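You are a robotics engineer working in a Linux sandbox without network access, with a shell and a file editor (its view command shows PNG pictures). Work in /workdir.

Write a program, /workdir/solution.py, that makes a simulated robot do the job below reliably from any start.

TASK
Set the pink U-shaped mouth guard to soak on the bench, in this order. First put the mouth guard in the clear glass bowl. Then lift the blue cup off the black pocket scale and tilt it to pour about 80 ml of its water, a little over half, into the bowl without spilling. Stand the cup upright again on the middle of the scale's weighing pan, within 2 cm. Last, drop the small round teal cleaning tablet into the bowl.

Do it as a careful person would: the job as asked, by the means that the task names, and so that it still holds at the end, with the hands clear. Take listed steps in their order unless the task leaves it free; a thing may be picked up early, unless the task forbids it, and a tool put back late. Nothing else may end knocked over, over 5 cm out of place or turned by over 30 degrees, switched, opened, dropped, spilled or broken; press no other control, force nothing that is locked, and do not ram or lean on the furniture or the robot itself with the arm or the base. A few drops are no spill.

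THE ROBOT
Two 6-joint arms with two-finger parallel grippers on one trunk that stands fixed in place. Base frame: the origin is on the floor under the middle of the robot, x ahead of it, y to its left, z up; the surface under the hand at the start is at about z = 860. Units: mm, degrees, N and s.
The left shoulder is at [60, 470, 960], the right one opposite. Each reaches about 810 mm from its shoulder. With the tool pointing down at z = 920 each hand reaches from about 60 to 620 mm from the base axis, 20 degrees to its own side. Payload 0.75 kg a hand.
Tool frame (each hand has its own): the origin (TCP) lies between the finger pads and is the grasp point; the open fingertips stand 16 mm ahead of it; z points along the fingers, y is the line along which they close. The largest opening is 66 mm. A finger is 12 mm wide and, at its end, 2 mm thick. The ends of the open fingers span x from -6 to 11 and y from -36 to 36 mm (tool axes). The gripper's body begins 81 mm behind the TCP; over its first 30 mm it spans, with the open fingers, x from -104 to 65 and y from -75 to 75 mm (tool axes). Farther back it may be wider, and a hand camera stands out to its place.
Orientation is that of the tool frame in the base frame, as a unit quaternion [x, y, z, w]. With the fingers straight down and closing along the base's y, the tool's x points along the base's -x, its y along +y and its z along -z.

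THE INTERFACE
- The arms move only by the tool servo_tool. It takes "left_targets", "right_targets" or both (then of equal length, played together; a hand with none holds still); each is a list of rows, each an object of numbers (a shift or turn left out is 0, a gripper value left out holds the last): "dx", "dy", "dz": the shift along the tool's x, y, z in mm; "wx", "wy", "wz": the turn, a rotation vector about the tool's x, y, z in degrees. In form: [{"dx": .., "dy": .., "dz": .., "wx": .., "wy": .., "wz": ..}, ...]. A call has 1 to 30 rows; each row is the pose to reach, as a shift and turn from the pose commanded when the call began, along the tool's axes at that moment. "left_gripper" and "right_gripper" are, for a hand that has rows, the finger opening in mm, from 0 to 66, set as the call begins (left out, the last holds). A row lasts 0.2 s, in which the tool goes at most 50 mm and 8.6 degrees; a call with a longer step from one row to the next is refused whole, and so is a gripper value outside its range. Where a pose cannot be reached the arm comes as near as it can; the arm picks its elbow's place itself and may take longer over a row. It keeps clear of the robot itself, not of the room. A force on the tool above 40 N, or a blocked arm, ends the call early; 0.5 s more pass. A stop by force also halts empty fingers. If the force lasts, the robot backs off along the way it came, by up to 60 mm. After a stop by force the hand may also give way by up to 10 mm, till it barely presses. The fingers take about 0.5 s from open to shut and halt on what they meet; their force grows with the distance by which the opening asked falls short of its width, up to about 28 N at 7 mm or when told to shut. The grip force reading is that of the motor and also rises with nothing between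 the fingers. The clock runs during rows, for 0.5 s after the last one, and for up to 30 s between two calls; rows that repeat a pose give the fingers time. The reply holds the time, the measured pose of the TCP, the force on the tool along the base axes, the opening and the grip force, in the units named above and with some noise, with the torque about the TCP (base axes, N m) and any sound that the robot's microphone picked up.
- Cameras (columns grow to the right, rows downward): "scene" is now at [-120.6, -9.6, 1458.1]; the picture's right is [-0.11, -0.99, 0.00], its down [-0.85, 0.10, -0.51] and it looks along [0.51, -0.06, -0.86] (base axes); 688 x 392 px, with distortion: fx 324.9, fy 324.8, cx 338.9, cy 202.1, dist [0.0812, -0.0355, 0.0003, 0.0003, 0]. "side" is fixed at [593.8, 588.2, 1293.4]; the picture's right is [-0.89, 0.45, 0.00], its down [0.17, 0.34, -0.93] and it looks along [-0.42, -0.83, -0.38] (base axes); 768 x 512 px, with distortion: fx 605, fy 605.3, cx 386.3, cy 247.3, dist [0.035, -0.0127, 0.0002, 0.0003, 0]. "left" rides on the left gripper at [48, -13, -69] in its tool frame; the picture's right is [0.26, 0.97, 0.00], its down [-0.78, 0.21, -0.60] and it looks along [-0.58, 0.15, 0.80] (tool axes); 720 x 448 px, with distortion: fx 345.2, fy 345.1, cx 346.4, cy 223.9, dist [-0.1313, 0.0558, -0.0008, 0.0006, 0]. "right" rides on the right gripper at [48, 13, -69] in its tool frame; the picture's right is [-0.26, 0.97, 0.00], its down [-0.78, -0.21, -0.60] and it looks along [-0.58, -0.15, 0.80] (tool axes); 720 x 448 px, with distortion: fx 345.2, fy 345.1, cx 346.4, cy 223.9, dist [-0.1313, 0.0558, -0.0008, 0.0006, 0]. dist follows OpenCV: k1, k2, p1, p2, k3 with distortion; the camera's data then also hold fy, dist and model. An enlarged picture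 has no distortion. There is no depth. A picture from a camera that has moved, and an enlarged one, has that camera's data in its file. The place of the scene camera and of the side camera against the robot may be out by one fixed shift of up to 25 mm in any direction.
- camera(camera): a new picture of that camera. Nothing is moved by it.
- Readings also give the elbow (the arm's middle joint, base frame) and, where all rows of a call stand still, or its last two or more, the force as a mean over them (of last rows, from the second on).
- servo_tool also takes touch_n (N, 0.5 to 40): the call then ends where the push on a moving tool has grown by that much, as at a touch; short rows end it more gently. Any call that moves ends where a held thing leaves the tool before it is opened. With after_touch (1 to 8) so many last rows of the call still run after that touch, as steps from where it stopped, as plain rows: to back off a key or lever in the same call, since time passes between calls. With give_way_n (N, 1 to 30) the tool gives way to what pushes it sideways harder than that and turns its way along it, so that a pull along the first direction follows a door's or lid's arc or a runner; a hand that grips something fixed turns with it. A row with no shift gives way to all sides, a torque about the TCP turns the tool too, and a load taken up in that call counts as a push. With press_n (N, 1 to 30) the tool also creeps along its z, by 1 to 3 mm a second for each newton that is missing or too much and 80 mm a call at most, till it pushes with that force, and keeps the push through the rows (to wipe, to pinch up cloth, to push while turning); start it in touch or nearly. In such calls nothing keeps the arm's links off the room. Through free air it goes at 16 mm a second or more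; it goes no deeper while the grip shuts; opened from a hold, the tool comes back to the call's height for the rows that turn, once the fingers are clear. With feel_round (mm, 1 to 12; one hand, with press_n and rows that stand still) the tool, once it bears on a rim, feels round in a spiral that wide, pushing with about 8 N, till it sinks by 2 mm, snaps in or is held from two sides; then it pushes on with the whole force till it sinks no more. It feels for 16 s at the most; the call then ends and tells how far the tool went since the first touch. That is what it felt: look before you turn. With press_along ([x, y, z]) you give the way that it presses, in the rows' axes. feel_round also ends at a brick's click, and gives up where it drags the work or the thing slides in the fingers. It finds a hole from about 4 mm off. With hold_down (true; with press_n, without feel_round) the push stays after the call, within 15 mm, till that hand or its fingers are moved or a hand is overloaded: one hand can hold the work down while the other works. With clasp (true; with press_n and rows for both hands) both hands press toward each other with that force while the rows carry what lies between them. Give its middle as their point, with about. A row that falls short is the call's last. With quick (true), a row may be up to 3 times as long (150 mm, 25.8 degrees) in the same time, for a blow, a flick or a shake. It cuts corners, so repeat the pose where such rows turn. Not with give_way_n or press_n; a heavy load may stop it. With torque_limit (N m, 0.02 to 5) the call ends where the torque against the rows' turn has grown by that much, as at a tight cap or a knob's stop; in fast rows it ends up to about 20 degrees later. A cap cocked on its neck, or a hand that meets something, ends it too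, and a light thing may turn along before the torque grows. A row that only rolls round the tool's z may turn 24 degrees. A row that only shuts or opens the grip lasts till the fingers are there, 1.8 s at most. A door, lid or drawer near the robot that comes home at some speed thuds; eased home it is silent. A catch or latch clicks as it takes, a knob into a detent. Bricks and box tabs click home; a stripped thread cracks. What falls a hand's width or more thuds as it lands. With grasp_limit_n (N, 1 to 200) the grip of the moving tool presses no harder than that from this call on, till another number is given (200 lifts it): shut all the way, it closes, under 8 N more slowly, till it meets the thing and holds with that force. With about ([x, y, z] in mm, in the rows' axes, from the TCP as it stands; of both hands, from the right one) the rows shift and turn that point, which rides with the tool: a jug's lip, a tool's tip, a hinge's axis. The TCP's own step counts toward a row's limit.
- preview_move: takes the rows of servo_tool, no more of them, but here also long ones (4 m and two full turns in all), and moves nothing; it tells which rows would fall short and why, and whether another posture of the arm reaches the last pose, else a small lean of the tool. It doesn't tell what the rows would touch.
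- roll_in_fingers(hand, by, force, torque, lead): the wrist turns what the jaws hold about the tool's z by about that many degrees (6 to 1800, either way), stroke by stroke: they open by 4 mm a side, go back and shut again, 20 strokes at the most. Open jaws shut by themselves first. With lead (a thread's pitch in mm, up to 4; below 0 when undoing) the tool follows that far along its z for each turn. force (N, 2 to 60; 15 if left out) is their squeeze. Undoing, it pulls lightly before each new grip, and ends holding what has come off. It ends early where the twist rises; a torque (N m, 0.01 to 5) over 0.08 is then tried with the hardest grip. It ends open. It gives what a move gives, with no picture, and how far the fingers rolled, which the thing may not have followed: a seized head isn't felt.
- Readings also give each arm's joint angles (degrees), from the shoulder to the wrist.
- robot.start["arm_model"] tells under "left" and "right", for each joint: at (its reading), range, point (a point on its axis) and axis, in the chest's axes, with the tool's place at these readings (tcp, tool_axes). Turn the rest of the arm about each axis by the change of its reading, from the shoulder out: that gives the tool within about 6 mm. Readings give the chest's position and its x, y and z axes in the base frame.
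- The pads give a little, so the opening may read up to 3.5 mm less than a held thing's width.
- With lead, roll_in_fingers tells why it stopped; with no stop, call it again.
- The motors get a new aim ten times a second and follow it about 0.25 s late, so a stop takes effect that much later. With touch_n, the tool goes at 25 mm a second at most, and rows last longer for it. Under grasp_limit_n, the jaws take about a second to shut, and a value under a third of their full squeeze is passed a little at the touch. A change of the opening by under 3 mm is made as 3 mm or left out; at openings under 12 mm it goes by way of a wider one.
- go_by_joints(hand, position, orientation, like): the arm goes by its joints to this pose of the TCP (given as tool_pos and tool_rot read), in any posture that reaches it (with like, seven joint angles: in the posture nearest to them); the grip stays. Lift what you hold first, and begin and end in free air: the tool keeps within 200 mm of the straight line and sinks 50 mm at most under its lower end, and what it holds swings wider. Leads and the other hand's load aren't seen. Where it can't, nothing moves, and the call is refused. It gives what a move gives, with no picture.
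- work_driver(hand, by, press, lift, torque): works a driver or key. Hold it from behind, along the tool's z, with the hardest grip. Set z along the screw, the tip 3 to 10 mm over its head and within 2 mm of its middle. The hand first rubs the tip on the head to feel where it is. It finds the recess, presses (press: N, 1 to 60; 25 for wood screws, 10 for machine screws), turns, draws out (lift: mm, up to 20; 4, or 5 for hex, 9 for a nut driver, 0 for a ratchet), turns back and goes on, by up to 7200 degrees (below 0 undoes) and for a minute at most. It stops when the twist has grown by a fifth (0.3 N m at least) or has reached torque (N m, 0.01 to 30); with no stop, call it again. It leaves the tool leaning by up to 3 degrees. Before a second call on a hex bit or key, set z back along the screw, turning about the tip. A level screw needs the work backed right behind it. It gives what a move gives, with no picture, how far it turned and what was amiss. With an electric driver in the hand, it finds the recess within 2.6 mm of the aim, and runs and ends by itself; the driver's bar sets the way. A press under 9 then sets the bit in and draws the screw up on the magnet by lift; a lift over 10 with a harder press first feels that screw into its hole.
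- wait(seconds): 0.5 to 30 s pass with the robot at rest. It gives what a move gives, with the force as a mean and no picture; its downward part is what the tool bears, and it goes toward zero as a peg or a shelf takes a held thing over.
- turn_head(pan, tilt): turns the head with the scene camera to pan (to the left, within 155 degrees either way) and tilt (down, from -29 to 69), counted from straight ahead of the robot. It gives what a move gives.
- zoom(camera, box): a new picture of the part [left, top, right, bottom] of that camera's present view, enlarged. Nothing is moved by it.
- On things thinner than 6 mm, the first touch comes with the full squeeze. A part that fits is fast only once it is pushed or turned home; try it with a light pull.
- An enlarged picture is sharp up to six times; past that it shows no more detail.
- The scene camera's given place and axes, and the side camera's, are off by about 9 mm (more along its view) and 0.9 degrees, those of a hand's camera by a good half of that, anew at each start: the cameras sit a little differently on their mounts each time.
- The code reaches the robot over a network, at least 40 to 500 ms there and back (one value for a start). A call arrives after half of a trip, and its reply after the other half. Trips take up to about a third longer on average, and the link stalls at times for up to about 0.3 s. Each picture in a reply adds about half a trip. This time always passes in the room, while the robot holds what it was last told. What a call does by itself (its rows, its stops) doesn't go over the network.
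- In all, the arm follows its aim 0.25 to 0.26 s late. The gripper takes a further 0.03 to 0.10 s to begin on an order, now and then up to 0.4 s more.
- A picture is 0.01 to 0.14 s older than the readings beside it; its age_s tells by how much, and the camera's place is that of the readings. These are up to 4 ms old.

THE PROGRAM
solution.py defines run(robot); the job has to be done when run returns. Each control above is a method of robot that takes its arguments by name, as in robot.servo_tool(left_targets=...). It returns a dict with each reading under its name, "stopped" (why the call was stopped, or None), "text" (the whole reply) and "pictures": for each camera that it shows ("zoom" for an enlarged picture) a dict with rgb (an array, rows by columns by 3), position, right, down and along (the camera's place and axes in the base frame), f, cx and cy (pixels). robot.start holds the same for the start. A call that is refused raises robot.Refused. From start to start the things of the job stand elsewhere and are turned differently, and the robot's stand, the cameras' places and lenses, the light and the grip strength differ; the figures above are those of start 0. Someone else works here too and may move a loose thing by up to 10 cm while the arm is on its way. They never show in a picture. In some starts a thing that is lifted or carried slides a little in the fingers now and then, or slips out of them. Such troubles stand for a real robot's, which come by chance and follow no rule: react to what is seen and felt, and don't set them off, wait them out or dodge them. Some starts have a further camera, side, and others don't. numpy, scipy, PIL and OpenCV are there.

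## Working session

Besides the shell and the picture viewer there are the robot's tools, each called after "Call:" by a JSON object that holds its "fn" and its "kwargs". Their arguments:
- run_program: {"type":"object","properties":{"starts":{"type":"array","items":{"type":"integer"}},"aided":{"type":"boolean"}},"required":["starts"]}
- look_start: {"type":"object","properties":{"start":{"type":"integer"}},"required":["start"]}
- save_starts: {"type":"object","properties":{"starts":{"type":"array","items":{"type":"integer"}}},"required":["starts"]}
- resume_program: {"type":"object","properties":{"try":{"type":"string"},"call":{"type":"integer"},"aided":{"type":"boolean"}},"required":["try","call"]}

Start 0 reads:
time: 0.0
left_tool_pos: [281.6, 72.2, 1114.9]
left_tool_rot: [0.001, 1.0, 0.006, -0.003]
left_force: [0.0, 0.2, -0.5]
left_moment: [0.01, 0.06, -0.03]
left_width: 65.9
left_grip_force: 0.0
left_joint angles: [60.9, 24.2, 0.0, 45.2, 0.1, 111.4, 60.8]
left_elbow: [145.9, 314.8, 1209.1]
right_tool_pos: [324.9, -264.2, 1116.4]
right_tool_rot: [-0.001, 1.0, -0.004, -0.004]
right_force: [-0.1, -1.2, -0.2]
right_moment: [0.05, -0.03, 0.0]
right_width: 65.9
right_grip_force: 0.0
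right_joint angles: [37.9, -3.2, 0.0, 83.0, -0.1, 100.9, 37.8]
right_elbow: [93.9, -443.9, 1263.1]
chest position: [-0.0, 0.0, 959.9]
chest axes: [[1.0, 0.0, 0.0], [0.0, 1.0, 0.0], [0.0, 0.0, 1.0]]
head pan, tilt: [-6.4, 59.2]
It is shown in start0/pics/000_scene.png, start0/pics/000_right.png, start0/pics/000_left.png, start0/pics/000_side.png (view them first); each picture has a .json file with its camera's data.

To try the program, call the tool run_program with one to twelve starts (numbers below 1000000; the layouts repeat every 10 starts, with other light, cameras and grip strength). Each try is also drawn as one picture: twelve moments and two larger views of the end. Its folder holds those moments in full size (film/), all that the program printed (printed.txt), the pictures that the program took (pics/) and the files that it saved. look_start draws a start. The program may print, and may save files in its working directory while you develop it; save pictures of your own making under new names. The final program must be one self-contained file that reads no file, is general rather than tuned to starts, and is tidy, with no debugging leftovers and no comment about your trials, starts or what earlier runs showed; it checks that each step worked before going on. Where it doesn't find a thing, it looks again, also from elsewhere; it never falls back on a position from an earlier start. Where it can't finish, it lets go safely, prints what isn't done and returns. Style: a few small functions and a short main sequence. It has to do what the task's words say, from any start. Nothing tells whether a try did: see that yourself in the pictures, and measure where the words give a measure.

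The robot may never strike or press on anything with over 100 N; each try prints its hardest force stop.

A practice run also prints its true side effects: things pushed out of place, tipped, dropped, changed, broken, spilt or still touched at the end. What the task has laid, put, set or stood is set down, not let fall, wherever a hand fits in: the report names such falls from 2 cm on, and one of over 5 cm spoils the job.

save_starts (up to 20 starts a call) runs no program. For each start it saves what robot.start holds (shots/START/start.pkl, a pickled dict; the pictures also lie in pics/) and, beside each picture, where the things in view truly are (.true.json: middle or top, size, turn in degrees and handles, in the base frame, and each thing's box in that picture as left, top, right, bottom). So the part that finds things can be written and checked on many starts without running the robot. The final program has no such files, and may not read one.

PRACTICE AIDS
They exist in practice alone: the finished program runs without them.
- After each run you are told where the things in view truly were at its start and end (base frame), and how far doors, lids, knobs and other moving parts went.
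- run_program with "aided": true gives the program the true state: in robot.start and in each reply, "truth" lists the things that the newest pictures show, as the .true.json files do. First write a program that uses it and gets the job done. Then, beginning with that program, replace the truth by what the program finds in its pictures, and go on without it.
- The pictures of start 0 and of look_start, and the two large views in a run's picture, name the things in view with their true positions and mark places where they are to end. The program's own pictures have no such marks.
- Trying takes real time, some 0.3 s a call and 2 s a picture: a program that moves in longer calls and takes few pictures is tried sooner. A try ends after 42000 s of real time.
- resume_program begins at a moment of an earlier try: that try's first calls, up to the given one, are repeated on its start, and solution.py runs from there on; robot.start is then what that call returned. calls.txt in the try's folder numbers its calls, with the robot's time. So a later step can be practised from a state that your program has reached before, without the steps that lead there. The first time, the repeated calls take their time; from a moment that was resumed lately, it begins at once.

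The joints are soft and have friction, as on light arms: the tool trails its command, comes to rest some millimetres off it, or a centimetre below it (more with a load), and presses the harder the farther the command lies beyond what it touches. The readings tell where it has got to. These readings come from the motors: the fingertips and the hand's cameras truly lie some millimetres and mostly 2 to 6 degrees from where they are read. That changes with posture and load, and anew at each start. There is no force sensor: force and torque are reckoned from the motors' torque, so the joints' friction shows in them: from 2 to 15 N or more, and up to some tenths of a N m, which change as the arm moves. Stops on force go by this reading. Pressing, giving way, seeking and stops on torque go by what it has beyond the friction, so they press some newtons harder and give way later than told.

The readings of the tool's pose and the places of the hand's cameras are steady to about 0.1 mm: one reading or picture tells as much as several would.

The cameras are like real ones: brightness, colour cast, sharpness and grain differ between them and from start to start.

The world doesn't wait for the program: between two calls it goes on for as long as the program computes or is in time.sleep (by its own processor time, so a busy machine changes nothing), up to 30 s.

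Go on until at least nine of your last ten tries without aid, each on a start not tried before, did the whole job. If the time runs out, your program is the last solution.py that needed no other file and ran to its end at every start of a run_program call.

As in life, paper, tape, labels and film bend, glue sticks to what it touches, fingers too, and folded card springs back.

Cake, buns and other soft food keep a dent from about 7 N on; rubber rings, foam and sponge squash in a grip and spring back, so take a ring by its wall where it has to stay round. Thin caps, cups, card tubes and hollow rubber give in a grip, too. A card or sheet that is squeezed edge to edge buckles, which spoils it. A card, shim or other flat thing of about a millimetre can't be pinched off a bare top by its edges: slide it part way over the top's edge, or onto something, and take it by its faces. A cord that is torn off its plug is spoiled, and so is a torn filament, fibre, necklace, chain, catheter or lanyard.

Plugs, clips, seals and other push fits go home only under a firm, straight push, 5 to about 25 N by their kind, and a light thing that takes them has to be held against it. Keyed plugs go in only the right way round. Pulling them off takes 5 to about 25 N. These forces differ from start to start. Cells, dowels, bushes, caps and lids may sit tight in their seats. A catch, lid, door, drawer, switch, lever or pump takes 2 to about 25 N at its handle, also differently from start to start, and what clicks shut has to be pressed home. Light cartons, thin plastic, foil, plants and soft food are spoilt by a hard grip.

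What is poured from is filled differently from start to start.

```bash
cd /workdir; ls -laR . | head -50; for f in start0/pics/*.json; do echo $f; cat $f; echo; done; nproc; free -g; python3 -c "import cv2, scipy, numpy; print(cv2.__version__, scipy.__version__, numpy.__version__)"
```

```text
.:
total 16
drwxr-xr-x  4 agent agent 4096 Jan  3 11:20 .
drwxr-xr-x 22 root  root  4096 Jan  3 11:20 ..
drwxr-xr-x  2 agent agent 4096 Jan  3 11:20 pics
drwxr-xr-x  3 agent agent 4096 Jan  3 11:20 start0

./pics:
total 8
drwxr-xr-x 2 agent agent 4096 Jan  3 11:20 .
drwxr-xr-x 4 agent agent 4096 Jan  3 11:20 ..

./start0:
total 12
drwxr-xr-x 3 agent agent 4096 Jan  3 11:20 .
drwxr-xr-x 4 agent agent 4096 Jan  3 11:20 ..
drwxr-xr-x 2 agent agent 4096 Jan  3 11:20 pics

./start0/pics:
total 1760
drwxr-xr-x 2 agent agent   4096 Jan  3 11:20 .
drwxr-xr-x 3 agent agent   4096 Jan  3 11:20 ..
-rw-r--r-- 1 agent agent    273 Jan  1  1970 000_left.json
-rw-r--r-- 1 agent agent 379934 Jan  1  1970 000_left.png
-rw-r--r-- 1 agent agent    276 Jan  1  1970 000_right.json
-rw-r--r-- 1 agent agent 447282 Jan  1  1970 000_right.png
-rw-r--r-- 1 agent agent    272 Jan  1  1970 000_scene.json
-rw-r--r-- 1 agent agent 345526 Jan  1  1970 000_scene.png
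-rw-r--r-- 1 agent agent    272 Jan  1  1970 000_side.json
-rw-r--r-- 1 agent agent 595671 Jan  1  1970 000_side.png
start0/pics/000_left.json
{"position": [234.7, 59.0, 1185.3], "right": [-0.2541, 0.9671, 0.0141], "down": [0.7802, 0.1964, 0.5939], "along": [0.5717, 0.162, -0.8043], "f": 345.2, "cx": 346.4, "cy": 223.9, "fy": 345.1, "dist": [-0.1313, 0.0558, -0.0008, 0.0006, 0], "model": "radial", "age_s": 0.111}
start0/pics/000_right.json
{"position": [276.9, -250.8, 1185.7], "right": [0.255, 0.9669, -0.0101], "down": [0.7804, -0.1996, 0.5927], "along": [0.5711, -0.1591, -0.8054], "f": 345.2, "cx": 346.4, "cy": 223.9, "fy": 345.1, "dist": [-0.1313, 0.0558, -0.0008, 0.0006, 0], "model": "radial", "age_s": 0.09}
start0/pics/000_scene.json
{"position": [-120.6, -9.6, 1458.1], "right": [-0.1112, -0.9938, 0.0], "down": [-0.8532, 0.0955, -0.5128], "along": [0.5096, -0.057, -0.8585], "f": 324.9, "cx": 338.9, "cy": 202.1, "fy": 324.8, "dist": [0.0812, -0.0355, 0.0003, 0.0003, 0], "model": "radial", "age_s": 0.1}
start0/pics/000_side.json
{"position": [593.8, 588.2, 1293.4], "right": [-0.8933, 0.4494, 0.0], "down": [0.1687, 0.3354, -0.9269], "along": [-0.4165, -0.828, -0.3754], "f": 605.0, "cx": 386.3, "cy": 247.3, "fy": 605.3, "dist": [0.035, -0.0127, 0.0002, 0.0003, 0], "model": "radial", "age_s": 0.084}
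2
               total        used        free      shared  buff/cache   available
Mem:               3           0           3           0           0           3
Swap:              0           0           0
4.12.0 1.16.1 2.3.5
```

View /workdir/start0/pics/000_scene.png

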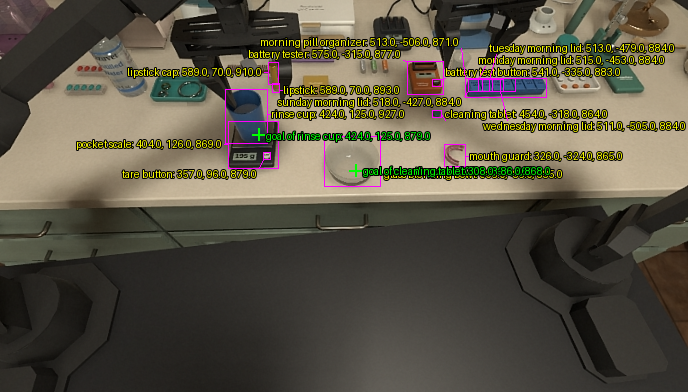

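View /workdir/start0/pics/000_right.png

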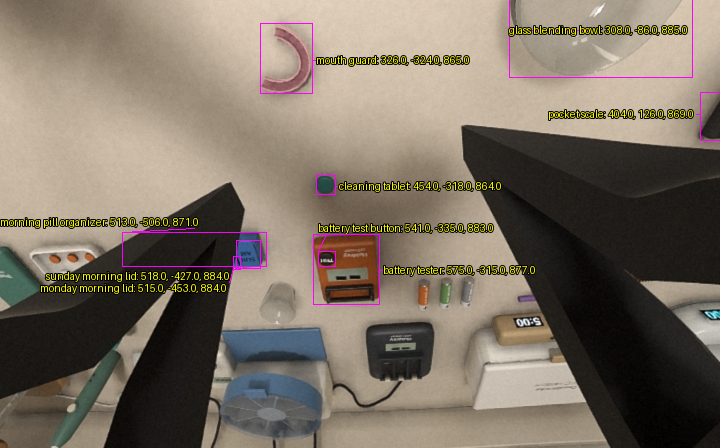

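View /workdir/start0/pics/000_left.png

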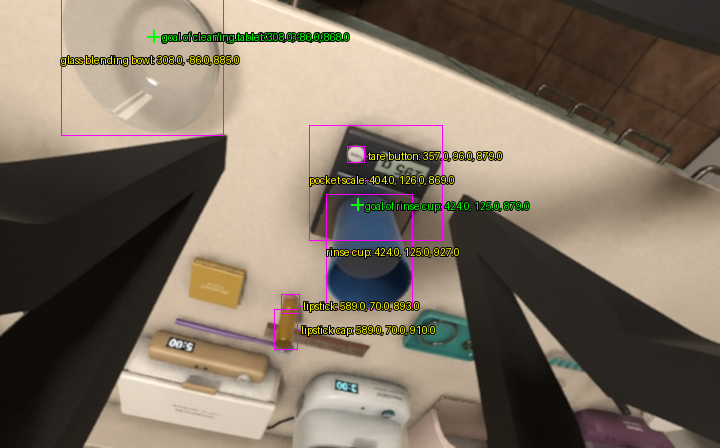

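View /workdir/start0/pics/000_side.png

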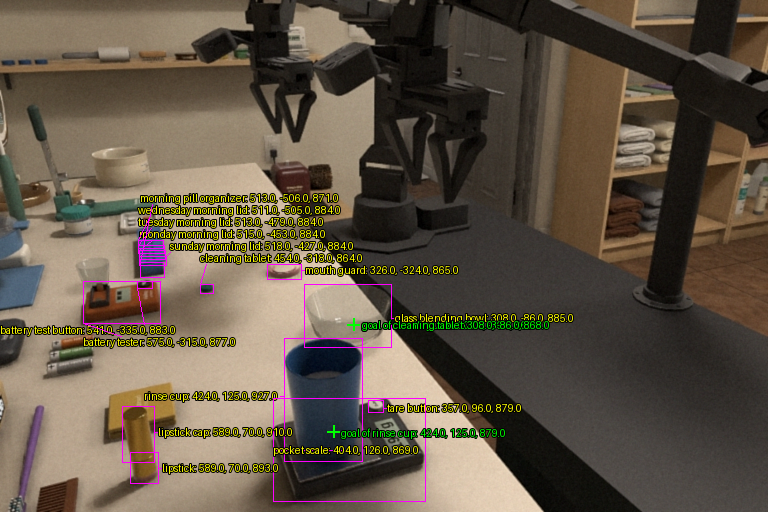

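Call:
{"fn": "save_starts", "kwargs": {"starts": [0,1,2,3,4,5,6,7,8,9,10,11,12,13,14,15,16,17,18,19]}}

```text
shots/0: start.pkl, pics/000_scene.true.json, pics/000_right.true.json, pics/000_left.true.json, pics/000_side.true.json
shots/1: start.pkl, pics/000_scene.true.json, pics/000_right.true.json, pics/000_left.true.json, pics/000_side.true.json
shots/2: start.pkl, pics/000_scene.true.json, pics/000_right.true.json, pics/000_left.true.json, pics/000_side.true.json
shots/3: start.pkl, pics/000_scene.true.json, pics/000_right.true.json, pics/000_left.true.json, pics/000_side.true.json
shots/4: start.pkl, pics/000_scene.true.json, pics/000_right.true.json, pics/000_left.true.json, pics/000_side.true.json
shots/5: start.pkl, pics/000_scene.true.json, pics/000_right.true.json, pics/000_left.true.json, pics/000_side.true.json
shots/6: start.pkl, pics/000_scene.true.json, pics/000_right.true.json, pics/000_left.true.json, pics/000_side.true.json
shots/7: start.pkl, pics/000_scene.true.json, pics/000_right.true.json, pics/000_left.true.json, pics/000_side.true.json
shots/8: start.pkl, pics/000_scene.true.json, pics/000_right.true.json, pics/000_left.true.json, pics/000_side.true.json
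shots/9: start.pkl, pics/000_scene.true.json, pics/000_right.true.json, pics/000_left.true.json, pics/000_side.true.json
shots/10: start.pkl, pics/000_scene.true.json, pics/000_right.true.json, pics/000_left.true.json, pics/000_side.true.json
shots/11: start.pkl, pics/000_scene.true.json, pics/000_right.true.json, pics/000_left.true.json, pics/000_side.true.json
shots/12: start.pkl, pics/000_scene.true.json, pics/000_right.true.json, pics/000_left.true.json, pics/000_side.true.json
shots/13: start.pkl, pics/000_scene.true.json, pics/000_right.true.json, pics/000_left.true.json, pics/000_side.true.json
shots/14: start.pkl, pics/000_scene.true.json, pics/000_right.true.json, pics/000_left.true.json, pics/000_side.true.json
shots/15: start.pkl, pics/000_scene.true.json, pics/000_right.true.json, pics/000_left.true.json, pics/000_side.true.json
shots/16: start.pkl, pics/000_scene.true.json, pics/000_right.true.json, pics/000_left.true.json, pics/000_side.true.json
shots/17: start.pkl, pics/000_scene.true.json, pics/000_right.true.json, pics/000_left.true.json, pics/000_side.true.json
shots/18: start.pkl, pics/000_scene.true.json, pics/000_right.true.json, pics/000_left.true.json, pics/000_side.true.json
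shots/19: start.pkl, pics/000_scene.true.json, pics/000_right.true.json, pics/000_left.true.json, pics/000_side.true.json
```

```bash
cd /workdir; ls -R shots/0; cat shots/0/pics/000_scene.true.json; echo; python3 -c "
import pickle,numpy as np
d=pickle.load(open('shots/0/start.pkl','rb'))
for k,v in d.items():
    if k=='pictures':
        for c,p in v.items(): print(c,{a:(b if a!='rgb' else b.shape) for a,b in p.items()})
    else: print(k,repr(v))
"
```

```text
shots/0:
pics
start.pkl

shots/0/pics:
000_left.json
000_left.png
000_left.true.json
000_right.json
000_right.png
000_right.true.json
000_scene.json
000_scene.png
000_scene.true.json
000_side.json
000_side.png
000_side.true.json
{"time_s": 0.0, "things": [{"name": "mouth guard", "centre": [326.0, -324.0, 865.0], "size": [55.0, 42.0, 10.0], "yaw": 149.0, "tilt": 0, "foot_top_z": [860.0, 870.0], "box": [444, 144, 465, 166]}, {"name": "glass blending bowl", "centre": [308.0, -86.0, 885.0], "size": [116.0, 116.0, 51.0], "yaw": 104.0, "tilt": 0, "foot_top_z": [860.0, 911.0], "box": [324, 136, 380, 186]}, {"name": "rinse cup", "centre": [424.0, 125.0, 927.0], "size": [72.0, 68.0, 95.0], "yaw": -95.0, "tilt": 0, "foot_top_z": [879.0, 974.0], "box": [225, 89, 267, 143]}, {"name": "pocket scale pan", "top": [424.0, 125.0, 879.0], "size": [86.0, 78.0], "yaw": -95.0}, {"name": "cleaning tablet", "centre": [454.0, -318.0, 864.0], "size": [20.0, 20.0, 8.0], "yaw": 163.0, "tilt": 0, "foot_top_z": [860.0, 868.0], "box": [432, 110, 441, 117]}, {"name": "tare button", "centre": [357.0, 96.0, 879.0], "handles": [[357.0, 96.0, 881.0]], "moves": "slides", "axis": [0.0, 0.0, -1.0], "now": -0.0, "shut_open": [0.0, 3.0], "box": [263, 152, 270, 159]}, {"name": "pocket scale", "centre": [404.0, 126.0, 869.0], "size": [100.0, 130.0, 19.0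], "yaw": -95.0, "tilt": 0, "foot_top_z": [860.0, 879.0], "box": [228, 121, 278, 168]}, {"name": "battery test button", "centre": [541.0, -335.0, 883.0], "handles": [[541.0, -335.0, 885.0]], "moves": "slides", "axis": [0.0, 0.0, -1.0], "now": -0.0, "shut_open": [0.0, 3.0], "box": [432, 79, 441, 86]}, {"name": "sunday morning lid", "centre": [518.0, -427.0, 884.0], "handles": [[498.0, -425.0, 884.0]], "moves": "turns", "axis": [0.09, 1.0, 0.0], "pivot": [538.0, -428.0, 882.0], "now": -0.0, "shut_open": [0.0, 110.0], "box": [468, 79, 482, 91]}, {"name": "monday morning lid", "centre": [515.0, -453.0, 884.0], "handles": [[496.0, -451.0, 884.0]], "moves": "turns", "axis": [0.09, 1.0, 0.0], "pivot": [536.0, -455.0, 882.0], "now": -0.0, "shut_open": [0.0, 110.0], "box": [478, 79, 492, 91]}, {"name": "battery tester", "centre": [575.0, -315.0, 877.0], "size": [75.0, 100.0, 34.0], "yaw": -95.0, "tilt": 0, "foot_top_z": [860.0, 893.0], "box": [407, 61, 443, 94]}, {"name": "tuesday morning lid", "centre": [513.0, -479.0, 884.0], "handles": [[494.0, -477.0, 884.0]], "moves": "turns", "axis": [0.09, 1.0, 0.0], "pivot": [533.0, -481.0, 882.0], "now": -0.0, "shut_open": [0.0, 110.0], "box": [489, 79, 503, 91]}, {"name": "lipstick cap", "centre": [589.0, 70.0, 910.0], "size": [21.0, 21.0, 47.0], "yaw": -95.0, "tilt": 0, "foot_top_z": [886.0, 933.0], "box": [268, 62, 278, 84]}, {"name": "wednesday morning lid", "centre": [511.0, -505.0, 884.0], "handles": [[491.0, -504.0, 884.0]], "moves": "turns", "axis": [0.09, 1.0, 0.0], "pivot": [531.0, -507.0, 882.0], "now": -0.0, "shut_open": [0.0, 110.0], "box": [500, 78, 515, 91]}, {"name": "lipstick", "centre": [589.0, 70.0, 893.0], "size": [21.0, 21.0, 66.0], "yaw": -95.0, "tilt": 0, "foot_top_z": [860.0, 926.0], "box": [272, 83, 279, 92]}, {"name":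 "morning pill organizer", "centre": [513.0, -506.0, 871.0], "size": [186.0, 36.0, 22.0], "yaw": -95.0, "tilt": 0, "foot_top_z": [860.0, 882.0], "box": [465, 78, 546, 97]}]}
stopped None
text 'time: 0.0\nleft_tool_pos: [281.6, 72.2, 1114.9]\nleft_tool_rot: [0.001, 1.0, 0.006, -0.003]\nleft_force: [0.0, 0.2, -0.5]\nleft_moment: [0.01, 0.06, -0.03]\nleft_width: 65.9\nleft_grip_force: 0.0\nleft_joint angles: [60.9, 24.2, 0.0, 45.2, 0.1, 111.4, 60.8]\nleft_elbow: [145.9, 314.8, 1209.1]\nright_tool_pos: [324.9, -264.2, 1116.4]\nright_tool_rot: [-0.001, 1.0, -0.004, -0.004]\nright_force: [-0.1, -1.2, -0.2]\nright_moment: [0.05, -0.03, 0.0]\nright_width: 65.9\nright_grip_force: 0.0\nright_joint angles: [37.9, -3.2, 0.0, 83.0, -0.1, 100.9, 37.8]\nright_elbow: [93.9, -443.9, 1263.1]\nchest position: [-0.0, 0.0, 959.9]\nchest axes: [[1.0, 0.0, 0.0], [0.0, 1.0, 0.0], [0.0, 0.0, 1.0]]\nhead pan, tilt: [-6.4, 59.2]'
time 0.0
left_tool_pos [281.6, 72.2, 1114.9]
left_tool_rot [0.001, 1.0, 0.006, -0.003]
left_force [0.0, 0.2, -0.5]
left_moment [0.01, 0.06, -0.03]
left_width 65.9
left_grip_force 0.0
left_joint angles [60.9, 24.2, 0.0, 45.2, 0.1, 111.4, 60.8]
left_elbow [145.9, 314.8, 1209.1]
right_tool_pos [324.9, -264.2, 1116.4]
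right_tool_rot [-0.001, 1.0, -0.004, -0.004]
right_force [-0.1, -1.2, -0.2]
right_moment [0.05, -0.03, 0.0]
right_width 65.9
right_grip_force 0.0
right_joint angles [37.9, -3.2, 0.0, 83.0, -0.1, 100.9, 37.8]
right_elbow [93.9, -443.9, 1263.1]
chest position [-0.0, 0.0, 959.9]
chest axes [[1.0, 0.0, 0.0], [0.0, 1.0, 0.0], [0.0, 0.0, 1.0]]
head pan, tilt [-6.4, 59.2]
scene {'position': array([-120.6,   -9.6, 1458.1]), 'right': array([-0.1112, -0.9938,  0.    ]), 'down': array([-0.8532,  0.0955, -0.5128]), 'along': array([ 0.5096, -0.057 , -0.8585]), 'f': 324.9, 'cx': 338.9, 'cy': 202.1, 'fy': 324.8, 'dist': array([ 0.0812, -0.0355,  0.0003,  0.0003,  0.    ]), 'model': 'radial', 'age_s': 0.1, 'rgb': (392, 688, 3)}
right {'position': array([ 276.9, -250.8, 1185.7]), 'right': array([ 0.255 ,  0.9669, -0.0101]), 'down': array([ 0.7804, -0.1996,  0.5927]), 'along': array([ 0.5711, -0.1591, -0.8054]), 'f': 345.2, 'cx': 346.4, 'cy': 223.9, 'fy': 345.1, 'dist': array([-0.1313,  0.0558, -0.0008,  0.0006,  0.    ]), 'model': 'radial', 'age_s': 0.09, 'rgb': (448, 720, 3)}
left {'position': array([ 234.7,   59. , 1185.3]), 'right': array([-0.2541,  0.9671,  0.0141]), 'down': array([0.7802, 0.1964, 0.5939]), 'along': array([ 0.5717,  0.162 , -0.8043]), 'f': 345.2, 'cx': 346.4, 'cy': 223.9, 'fy': 345.1, 'dist': array([-0.1313,  0.0558, -0.0008,  0.0006,  0.    ]), 'model': 'radial', 'age_s': 0.111, 'rgb': (448, 720, 3)}
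side {'position': array([ 593.8,  588.2, 1293.4]), 'right': array([-0.8933,  0.4494,  0.    ]), 'down': array([ 0.1687,  0.3354, -0.9269]), 'along': array([-0.4165, -0.828 , -0.3754]), 'f': 605.0, 'cx': 386.3, 'cy': 247.3, 'fy': 605.3, 'dist': array([ 0.035 , -0.0127,  0.0002,  0.0003,  0.    ]), 'model': 'radial', 'age_s': 0.084, 'rgb': (512, 768, 3)}
arm_model {'left': {'at': [60.87, 24.23, 0.0, 45.2, 0.07, 111.44, 60.76], 'range': [[-175.0, 175.0], [-104.0, 70.0], [0.0, 0.0], [2.0, 178.0], [-175.0, 175.0], [-105.0, 126.0], [-175.0, 175.0]], 'point': [[60.0, 470.0, -48.0], [60.0, 470.0, 0.0], [60.0, 470.0, 0.0], [146.4, 315.0, 249.1], [237.5, 151.4, 319.4], [283.1, 69.7, 354.5], [282.2, 71.0, 249.8]], 'axis': [[0.0, 0.0, -1.0], [0.8735, 0.4868, 0.0], [0.0, 0.0, 0.0], [0.8735, 0.4868, 0.0], [-0.4557, 0.8179, -0.3513], [0.8737, 0.4864, -0.0011], [0.0084, -0.0127, 0.9999]], 'slides': [False, False, False, False, False, False, False], 'tcp': [281.5, 72.2, 154.8], 'tool_axes': [[-1.0, 0.0016, 0.0076], [0.0017, 0.9999, 0.0127], [-0.0076, 0.0127, -0.9999]]}, 'right': {'at': [37.91, -3.23, 0.0, 83.0, -0.08, 100.93, 37.77], 'range': [[-175.0, 175.0], [-104.0, 70.0], [0.0, 0.0], [2.0, 178.0], [-175.0, 175.0], [-105.0, 126.0], [-175.0, 175.0]], 'point': [[60.0, -470.0, -48.1], [60.0, -470.0, 0.0], [60.0, -470.0, 0.0], [93.6, -443.9, 302.9], [248.9, -322.9, 338.4], [326.5, -262.5, 356.1], [325.6, -263.4, 251.4]], 'axis': [[0.0, 0.0, 1.0], [-0.6144, 0.789, 0.0], [0.0, 0.0, 0.0], [-0.6144, 0.789, 0.0], [0.7765, 0.6046, 0.1776], [-0.6142, 0.7891, -0.0013], [-0.0089, -0.0086, -0.9999]], 'slides': [False, False, False, False, False, False, False], 'tcp': [324.8, -264.2, 156.4], 'tool_axes': [[-1.0, -0.0014, 0.0082], [-0.0015, 1.0, -0.0086], [-0.0081, -0.0086, -0.9999]]}}
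```

```bash
cd /workdir; cat > tools_common.py <<'E'
import pickle, json, numpy as np, os
def load(s):
    d=pickle.load(open(f'shots/{s}/start.pkl','rb'))
    T={}
    for c in d['pictures']:
        for t in json.load(open(f'shots/{s}/pics/000_{c}.true.json'))['things']:
            T.setdefault(t['name'],t)
    return d,T
E
python3 -c "
from tools_common import *
for s in range(20):
    d,T=load(s)
    print(s, list(d['pictures']), d['left_tool_pos'], d['right_tool_pos'], d['head pan, tilt'], d['pictures']['scene']['position'], d['chest position'], d['arm_model']['left']['point'][1])
    for n in ['mouth guard','glass blending bowl','rinse cup','pocket scale pan','pocket scale','cleaning tablet','tare button']:
        t=T.get(n)
        if t: print('    ',n,t.get('centre',t.get('top')),t.get('size'),t.get('yaw'),t.get('foot_top_z'))
        else: print('    ',n,'MISSING')
    print('     others',[n for n in T if n not in ['mouth guard','glass blending bowl','rinse cup','pocket scale pan','pocket scale','cleaning tablet','tare button'] and 'lid' not in n])
"
python3 -c "
from PIL import Image
import numpy as np
for k in range(2):
    ims=[Image.open(f'/workdir/shots/{s}/pics/000_scene.png').convert('RGB') for s in range(10*k,10*k+10)]
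    W=Image.new('RGB',(688*2,260*5))
    for i,im in enumerate(ims): W.paste(im.crop((0,0,688,260)),((i%2)*688,(i//2)*260))
    W.save(f'/tmp/scenes{k}.png')
"
```

```text
0 ['scene', 'right', 'left', 'side'] [281.6, 72.2, 1114.9] [324.9, -264.2, 1116.4] [-6.4, 59.2] [-120.6   -9.6 1458.1] [-0.0, 0.0, 959.9] [60.0, 470.0, 0.0]
     mouth guard [326.0, -324.0, 865.0] [55.0, 42.0, 10.0] 149.0 [860.0, 870.0]
     glass blending bowl [308.0, -86.0, 885.0] [116.0, 116.0, 51.0] 104.0 [860.0, 911.0]
     rinse cup [424.0, 125.0, 927.0] [72.0, 68.0, 95.0] -95.0 [879.0, 974.0]
     pocket scale pan [424.0, 125.0, 879.0] [86.0, 78.0] -95.0 None
     pocket scale [404.0, 126.0, 869.0] [100.0, 130.0, 19.0] -95.0 [860.0, 879.0]
     cleaning tablet [454.0, -318.0, 864.0] [20.0, 20.0, 8.0] 163.0 [860.0, 868.0]
     tare button [357.0, 96.0, 879.0] None None None
     others ['battery test button', 'battery tester', 'lipstick cap', 'lipstick', 'morning pill organizer']
1 ['scene', 'right', 'left', 'side'] [268.8, 110.5, 1115.5] [274.9, -93.7, 1115.1] [-8.0, 50.4] [-107.2  -14.1 1472.6] [0.0, -0.1, 960.0] [60.0, 470.0, 0.0]
     mouth guard [395.0, -142.0, 865.0] [55.0, 42.0, 10.0] 158.0 [860.0, 870.0]
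     glass blending bowl [491.0, 72.0, 885.0] [116.0, 116.0, 51.0] 76.0 [860.0, 911.0]
     rinse cup [478.0, 217.0, 927.0] [72.0, 68.0, 95.0] -94.0 [879.0, 974.0]
     pocket scale pan [478.0, 217.0, 879.0] [86.0, 78.0] -94.0 None
     pocket scale [458.0, 218.0, 869.0] [100.0, 130.0, 19.0] -94.0 [860.0, 879.0]
     cleaning tablet [492.0, -259.0, 864.0] [20.0, 20.0, 8.0] 76.0 [860.0, 868.0]
     tare button [412.0, 187.0, 879.0] None None None
     others ['lipstick cap', 'battery test button', 'lipstick']
2 ['scene', 'right', 'left', 'side'] [276.9, 87.5, 1115.6] [311.3, -169.3, 1115.7] [-11.0, 52.2] [-110.7  -18.7 1469.3] [-0.0, -0.0, 959.9] [60.0, 470.0, 0.0]
     mouth guard [246.0, -172.0, 865.0] [55.0, 42.0, 10.0] -150.0 [860.0, 870.0]
     glass blending bowl [393.0, -142.0, 885.0] [116.0, 116.0, 51.0] 46.0 [860.0, 911.0]
     rinse cup [376.0, 159.0, 927.0] [72.0, 68.0, 95.0] -90.0 [879.0, 974.0]
     pocket scale pan [376.0, 159.0, 879.0] [86.0, 78.0] -90.0 None
     pocket scale [356.0, 159.0, 869.0] [100.0, 130.0, 19.0] -90.0 [860.0, 879.0]
     cleaning tablet [316.0, -249.0, 864.0] [20.0, 20.0, 8.0] -151.0 [860.0, 868.0]
     tare button [312.0, 125.0, 879.0] None None None
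     others ['battery test button', 'lipstick cap', 'lipstick', 'battery tester', 'bronzer compact', 'aa battery']
3 ['scene', 'right', 'left', 'side'] [282.7, 66.3, 1115.4] [286.5, -209.4, 1115.9] [-7.3, 55.2] [-114.2  -11.9 1464.4] [-0.1, -0.1, 959.9] [60.0, 470.0, 0.0]
     mouth guard [353.0, -203.0, 865.0] [55.0, 42.0, 10.0] 67.0 [860.0, 870.0]
     glass blending bowl [356.0, -58.0, 885.0] [116.0, 116.0, 51.0] -16.0 [860.0, 911.0]
     rinse cup [373.0, 105.0, 927.0] [72.0, 68.0, 95.0] -90.0 [879.0, 974.0]
     pocket scale pan [373.0, 105.0, 879.0] [86.0, 78.0] -90.0 None
     pocket scale [353.0, 105.0, 869.0] [100.0, 130.0, 19.0] -90.0 [860.0, 879.0]
     cleaning tablet [325.0, -291.0, 864.0] [20.0, 20.0, 8.0] 6.0 [860.0, 868.0]
     tare button [309.0, 71.0, 879.0] None None None
     others ['lipstick cap', 'lipstick', 'battery test button', 'bronzer compact', 'battery tester', 'battery contact spring', 'bangle']
4 ['scene', 'right', 'left', 'side'] [281.8, 216.1, 1137.6] [282.3, -69.0, 1114.8] [12.4, 58.1] [-120.2   19.1 1459.7] [-0.1, -0.0, 959.9] [60.0, 470.0, 0.0]
     mouth guard [385.0, -194.0, 865.0] [55.0, 42.0, 10.0] -48.0 [860.0, 870.0]
     glass blending bowl [456.0, 90.0, 885.0] [116.0, 116.0, 51.0] -173.0 [860.0, 911.0]
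     rinse cup [419.0, 290.0, 927.0] [72.0, 68.0, 95.0] -92.0 [879.0, 974.0]
     pocket scale pan [419.0, 290.0, 879.0] [86.0, 78.0] -92.0 None
     pocket scale [399.0, 290.0, 869.0] [100.0, 130.0, 19.0] -92.0 [860.0, 879.0]
     cleaning tablet [399.0, -87.0, 864.0] [20.0, 20.0, 8.0] 52.0 [860.0, 868.0]
     tare button [354.0, 258.0, 879.0] None None None
     others ['battery test button', 'lipstick cap', 'lipstick', 'battery tester', 'bronzer compact']
5 ['scene', 'right', 'left', 'side'] [273.5, 96.6, 1115.4] [302.9, -184.0, 1116.5] [8.0, 59.4] [-121.3   12.1 1457.7] [-0.1, -0.0, 960.0] [60.0, 470.0, 0.0]
     mouth guard [341.0, -278.0, 865.0] [55.0, 42.0, 10.0] -142.0 [860.0, 870.0]
     glass blending bowl [389.0, -14.0, 885.0] [116.0, 116.0, 51.0] -135.0 [860.0, 911.0]
     rinse cup [390.0, 165.0, 927.0] [72.0, 68.0, 95.0] -86.0 [879.0, 974.0]
     pocket scale pan [390.0, 165.0, 879.0] [86.0, 78.0] -86.0 None
     pocket scale [370.0, 164.0, 869.0] [100.0, 130.0, 19.0] -86.0 [860.0, 879.0]
     cleaning tablet [468.0, -180.0, 864.0] [20.0, 20.0, 8.0] -39.0 [860.0, 868.0]
     tare button [329.0, 127.0, 879.0] None None None
     others ['lipstick cap', 'battery test button', 'lipstick', 'bronzer compact', 'battery tester', 'battery contact spring']
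6 ['scene', 'right', 'left', 'side'] [284.6, 58.6, 1114.8] [300.1, -188.5, 1116.0] [-2.7, 44.4] [ -98.3   -5.1 1483.5] [0.1, -0.1, 960.0] [60.0, 470.0, 0.0]
     mouth guard [333.0, -307.0, 865.0] [55.0, 42.0, 10.0] -123.0 [860.0, 870.0]
     glass blending bowl [375.0, -131.0, 885.0] [116.0, 116.0, 51.0] -86.0 [860.0, 911.0]
     rinse cup [440.0, 82.0, 927.0] [72.0, 68.0, 95.0] -96.0 [879.0, 974.0]
     pocket scale pan [440.0, 82.0, 879.0] [86.0, 78.0] -96.0 None
     pocket scale [420.0, 84.0, 869.0] [100.0, 130.0, 19.0] -96.0 [860.0, 879.0]
     cleaning tablet [478.0, -225.0, 864.0] [20.0, 20.0, 8.0] -27.0 [860.0, 868.0]
     tare button [372.0, 55.0, 879.0] None None None
     others ['lipstick cap', 'battery test button', 'lipstick', 'bronzer compact', 'battery tester', 'top middle bench drawer', 'aa battery']
7 ['scene', 'right', 'left', 'side'] [285.7, 52.3, 1114.7] [311.5, -169.6, 1139.9] [-23.0, 52.3] [-116.8  -38.3 1469.2] [-0.0, 0.1, 960.0] [60.0, 470.0, 0.0]
     mouth guard [314.0, -203.0, 865.0] [55.0, 42.0, 10.0] -169.0 [860.0, 870.0]
     glass blending bowl [450.0, -113.0, 885.0] [116.0, 116.0, 51.0] 129.0 [860.0, 911.0]
     rinse cup [420.0, 127.0, 927.0] [72.0, 68.0, 95.0] -85.0 [879.0, 974.0]
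     pocket scale pan [420.0, 127.0, 879.0] [86.0, 78.0] -85.0 None
     pocket scale [400.0, 125.0, 869.0] [100.0, 130.0, 19.0] -85.0 [860.0, 879.0]
     cleaning tablet [425.0, -250.0, 864.0] [20.0, 20.0, 8.0] 18.0 [860.0, 868.0]
     tare button [358.0, 88.0, 879.0] None None None
     others ['lipstick cap', 'lipstick', 'bronzer compact', 'battery test button', 'battery tester']
8 ['scene', 'right', 'left', 'side'] [272.1, 102.3, 1115.9] [300.3, -188.7, 1116.3] [-10.8, 52.2] [-110.7  -18.4 1469.3] [0.2, 0.1, 960.2] [60.0, 470.0, 0.0]
     mouth guard [281.0, -207.0, 865.0] [55.0, 42.0, 10.0] 0.0 [860.0, 870.0]
     glass blending bowl [417.0, -36.0, 885.0] [116.0, 116.0, 51.0] 127.0 [860.0, 911.0]
     rinse cup [444.0, 135.0, 927.0] [72.0, 68.0, 95.0] -96.0 [879.0, 974.0]
     pocket scale pan [444.0, 135.0, 879.0] [86.0, 78.0] -96.0 None
     pocket scale [424.0, 137.0, 869.0] [100.0, 130.0, 19.0] -96.0 [860.0, 879.0]
     cleaning tablet [441.0, -192.0, 864.0] [20.0, 20.0, 8.0] -107.0 [860.0, 868.0]
     tare button [377.0, 108.0, 879.0] None None None
     others ['battery test button', 'lipstick cap', 'battery tester', 'lipstick', 'bronzer compact']
9 ['scene', 'right', 'left', 'side'] [313.6, 165.7, 1116.1] [271.6, -103.2, 1115.8] [3.5, 41.6] [ -95.     6.8 1488.9] [-0.1, -0.1, 959.9] [60.0, 470.0, 0.0]
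     mouth guard [334.0, -33.0, 865.0] [55.0, 42.0, 10.0] 71.0 [860.0, 870.0]
     glass blending bowl [516.0, -41.0, 885.0] [116.0, 116.0, 51.0] 119.0 [860.0, 911.0]
     rinse cup [398.0, 219.0, 927.0] [72.0, 68.0, 95.0] -85.0 [879.0, 974.0]
     pocket scale pan [398.0, 219.0, 879.0] [86.0, 78.0] -85.0 None
     pocket scale [378.0, 217.0, 869.0] [100.0, 130.0, 19.0] -85.0 [860.0, 879.0]
     cleaning tablet [399.0, -223.0, 864.0] [20.0, 20.0, 8.0] -132.0 [860.0, 868.0]
     tare button [337.0, 180.0, 879.0] None None None
     others ['lipstick cap', 'lipstick', 'bronzer compact', 'battery test button', 'bangle', 'comb', 'jewelry dish', 'battery tester']
10 ['scene', 'right', 'left', 'side'] [300.1, 469.9, 1157.0] [308.9, -283.2, 1166.0] [-16.9, 57.3] [-120.8  -26.2 1461. ] [0.0, -0.1, 960.0] [60.0, 470.0, 0.0]
     mouth guard [326.0, -324.0, 865.0] [55.0, 42.0, 10.0] 149.0 [860.0, 870.0]
     glass blending bowl [308.0, -86.0, 885.0] [116.0, 116.0, 51.0] 104.0 [860.0, 911.0]
     rinse cup [424.0, 125.0, 927.0] [72.0, 68.0, 95.0] -95.0 [879.0, 974.0]
     pocket scale pan [424.0, 125.0, 879.0] [86.0, 78.0] -95.0 None
     pocket scale MISSING
     cleaning tablet [454.0, -318.0, 864.0] [20.0, 20.0, 8.0] 163.0 [860.0, 868.0]
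     tare button MISSING
     others ['distilled water bottle cap', 'battery test button', 'distilled water bottle', 'battery tester', 'silver ring', 'morning pill organizer']
11 ['scene', 'right', 'left', 'side'] [265.9, 117.7, 1115.6] [272.7, -100.2, 1115.4] [-17.6, 57.7] [-121.8  -27.1 1460.2] [0.0, -0.0, 960.1] [60.0, 470.0, 0.0]
     mouth guard [395.0, -142.0, 865.0] [55.0, 42.0, 10.0] 158.0 [860.0, 870.0]
     glass blending bowl [491.0, 72.0, 885.0] [116.0, 116.0, 51.0] 76.0 [860.0, 911.0]
     rinse cup [478.0, 217.0, 927.0] [72.0, 68.0, 95.0] -94.0 [879.0, 974.0]
     pocket scale pan [478.0, 217.0, 879.0] [86.0, 78.0] -94.0 None
     pocket scale [458.0, 218.0, 869.0] [100.0, 130.0, 19.0] -94.0 [860.0, 879.0]
     cleaning tablet [492.0, -259.0, 864.0] [20.0, 20.0, 8.0] 76.0 [860.0, 868.0]
     tare button [412.0, 187.0, 879.0] None None None
     others ['lipstick cap', 'battery test button']
12 ['scene', 'right', 'left', 'side'] [288.4, 36.9, 1111.9] [291.8, -201.7, 1116.5] [-7.8, 55.7] [-115.3  -12.6 1463.4] [0.0, 0.1, 959.9] [60.0, 470.0, 0.0]
     mouth guard [246.0, -172.0, 865.0] [55.0, 42.0, 10.0] -150.0 [860.0, 870.0]
     glass blending bowl [393.0, -142.0, 885.0] [116.0, 116.0, 51.0] 46.0 [860.0, 911.0]
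     rinse cup [376.0, 159.0, 927.0] [72.0, 68.0, 95.0] -90.0 [879.0, 974.0]
     pocket scale pan [376.0, 159.0, 879.0] [86.0, 78.0] -90.0 None
     pocket scale [356.0, 159.0, 869.0] [100.0, 130.0, 19.0] -90.0 [860.0, 879.0]
     cleaning tablet [316.0, -249.0, 864.0] [20.0, 20.0, 8.0] -151.0 [860.0, 868.0]
     tare button [312.0, 125.0, 879.0] None None None
     others ['lipstick cap', 'battery test button', 'lipstick', 'bronzer compact', 'battery tester', 'battery contact spring']
13 ['scene', 'right', 'left', 'side'] [276.7, 86.7, 1115.2] [324.6, -264.5, 1116.0] [5.7, 51.0] [-107.7   10.  1471.4] [0.0, -0.1, 960.0] [60.0, 470.0, 0.0]
     mouth guard [353.0, -203.0, 865.0] [55.0, 42.0, 10.0] 67.0 [860.0, 870.0]
     glass blending bowl [356.0, -58.0, 885.0] [116.0, 116.0, 51.0] -16.0 [860.0, 911.0]
     rinse cup [373.0, 105.0, 927.0] [72.0, 68.0, 95.0] -90.0 [879.0, 974.0]
     pocket scale pan [373.0, 105.0, 879.0] [86.0, 78.0] -90.0 None
     pocket scale [353.0, 105.0, 869.0] [100.0, 130.0, 19.0] -90.0 [860.0, 879.0]
     cleaning tablet [325.0, -291.0, 864.0] [20.0, 20.0, 8.0] 6.0 [860.0, 868.0]
     tare button [309.0, 71.0, 879.0] None None None
     others ['battery test button', 'lipstick cap', 'lipstick', 'battery tester', 'bronzer compact']
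14 ['scene', 'right', 'left', 'side'] [332.7, 254.7, 1116.1] [280.9, -73.8, 1114.5] [19.8, 54.5] [-118.1   32.1 1465.4] [-0.1, 0.1, 960.1] [60.0, 470.0, 0.0]
     mouth guard [385.0, -194.0, 865.0] [55.0, 42.0, 10.0] -48.0 [860.0, 870.0]
     glass blending bowl [456.0, 90.0, 885.0] [116.0, 116.0, 51.0] -173.0 [860.0, 911.0]
     rinse cup [419.0, 290.0, 927.0] [72.0, 68.0, 95.0] -92.0 [879.0, 974.0]
     pocket scale pan [419.0, 290.0, 879.0] [86.0, 78.0] -92.0 None
     pocket scale [399.0, 290.0, 869.0] [100.0, 130.0, 19.0] -92.0 [860.0, 879.0]
     cleaning tablet [399.0, -87.0, 864.0] [20.0, 20.0, 8.0] 52.0 [860.0, 868.0]
     tare button [354.0, 258.0, 879.0] None None None
     others ['lipstick cap', 'lipstick', 'bronzer compact', 'battery test button', 'battery tester', 'bangle']
15 ['scene', 'right', 'left', 'side'] [271.0, 102.9, 1115.8] [258.6, -131.8, 1138.3] [-17.1, 40.6] [ -98.7  -33.3 1490.9] [-0.0, -0.0, 960.1] [60.0, 470.0, 0.0]
     mouth guard [341.0, -278.0, 865.0] [55.0, 42.0, 10.0] -142.0 [860.0, 870.0]
     glass blending bowl [389.0, -14.0, 885.0] [116.0, 116.0, 51.0] -135.0 [860.0, 911.0]
     rinse cup [390.0, 165.0, 927.0] [72.0, 68.0, 95.0] -86.0 [879.0, 974.0]
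     pocket scale pan [390.0, 165.0, 879.0] [86.0, 78.0] -86.0 None
     pocket scale [371.0, 164.0, 869.0] [100.0, 130.0, 19.0] -86.0 [860.0, 879.0]
     cleaning tablet [468.0, -180.0, 864.0] [20.0, 20.0, 8.0] -39.0 [860.0, 868.0]
     tare button [329.0, 127.0, 879.0] None None None
     others ['lipstick cap', 'lipstick', 'bronzer compact', 'battery test button', 'bangle']
16 ['scene', 'right', 'left', 'side'] [395.7, 470.3, 1112.2] [285.7, -209.8, 1116.2] [0.1, 52.1] [-1.0880e+02  2.0000e-01  1.4694e+03] [0.1, -0.1, 960.0] [60.0, 470.0, 0.0]
     mouth guard [333.0, -307.0, 865.0] [55.0, 42.0, 10.0] -123.0 [860.0, 870.0]
     glass blending bowl [375.0, -131.0, 885.0] [116.0, 116.0, 51.0] -86.0 [860.0, 911.0]
     rinse cup [440.0, 82.0, 927.0] [72.0, 68.0, 95.0] -96.0 [879.0, 974.0]
     pocket scale pan [440.0, 82.0, 879.0] [86.0, 78.0] -96.0 None
     pocket scale MISSING
     cleaning tablet [478.0, -225.0, 864.0] [20.0, 20.0, 8.0] -27.0 [860.0, 868.0]
     tare button [372.0, 55.0, 879.0] None None None
     others ['distilled water bottle cap', 'distilled water bottle', 'press-on nail strip', 'silver ring', 'nail polish cap', 'gold ring', 'nail polish bottle', 'jewelry dish', 'battery test button']
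17 ['scene', 'right', 'left', 'side'] [284.9, 57.4, 1115.1] [283.4, -213.2, 1116.4] [-6.8, 54.0] [-112.3  -11.2 1466.3] [0.0, 0.1, 960.2] [60.0, 470.0, 0.0]
     mouth guard [314.0, -203.0, 865.0] [55.0, 42.0, 10.0] -169.0 [860.0, 870.0]
     glass blending bowl [450.0, -113.0, 885.0] [116.0, 116.0, 51.0] 129.0 [860.0, 911.0]
     rinse cup [420.0, 127.0, 927.0] [72.0, 68.0, 95.0] -85.0 [879.0, 974.0]
     pocket scale pan [420.0, 127.0, 879.0] [86.0, 78.0] -85.0 None
     pocket scale [400.0, 125.0, 869.0] [100.0, 130.0, 19.0] -85.0 [860.0, 879.0]
     cleaning tablet [425.0, -250.0, 864.0] [20.0, 20.0, 8.0] 18.0 [860.0, 868.0]
     tare button [358.0, 88.0, 879.0] None None None
     others ['lipstick cap', 'lipstick', 'bronzer compact', 'battery test button', 'battery tester']
18 ['scene', 'right', 'left', 'side'] [275.7, 92.2, 1115.5] [258.9, -131.2, 1116.0] [-6.0, 51.2] [-108.   -10.5 1471.1] [0.0, 0.0, 959.8] [60.0, 470.0, 0.0]
     mouth guard [281.0, -207.0, 865.0] [55.0, 42.0, 10.0] 0.0 [860.0, 870.0]
     glass blending bowl [417.0, -36.0, 885.0] [116.0, 116.0, 51.0] 127.0 [860.0, 911.0]
     rinse cup [444.0, 135.0, 927.0] [72.0, 68.0, 95.0] -96.0 [879.0, 974.0]
     pocket scale pan [444.0, 135.0, 879.0] [86.0, 78.0] -96.0 None
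     pocket scale [424.0, 137.0, 869.0] [100.0, 130.0, 19.0] -96.0 [860.0, 879.0]
     cleaning tablet [441.0, -192.0, 864.0] [20.0, 20.0, 8.0] -107.0 [860.0, 868.0]
     tare button [377.0, 108.0, 879.0] None None None
     others ['lipstick cap', 'lipstick', 'bronzer compact', 'battery test button']
19 ['scene', 'right', 'left', 'side'] [311.6, 169.0, 1116.0] [274.1, -96.4, 1115.7] [10.1, 39.8] [ -94.6   20.1 1492.5] [-0.0, 0.0, 959.9] [60.0, 470.0, 0.0]
     mouth guard [334.0, -33.0, 865.0] [55.0, 42.0, 10.0] 71.0 [860.0, 870.0]
     glass blending bowl [516.0, -41.0, 885.0] [116.0, 116.0, 51.0] 119.0 [860.0, 911.0]
     rinse cup [398.0, 219.0, 927.0] [72.0, 68.0, 95.0] -85.0 [879.0, 974.0]
     pocket scale pan [398.0, 219.0, 879.0] [86.0, 78.0] -85.0 None
     pocket scale [378.0, 217.0, 869.0] [100.0, 130.0, 19.0] -85.0 [860.0, 879.0]
     cleaning tablet [399.0, -223.0, 864.0] [20.0, 20.0, 8.0] -132.0 [860.0, 868.0]
     tare button [337.0, 180.0, 879.0] None None None
     others ['lipstick cap', 'lipstick', 'bronzer compact', 'battery test button', 'bangle', 'comb', 'jewelry dish', 'battery tester']
```

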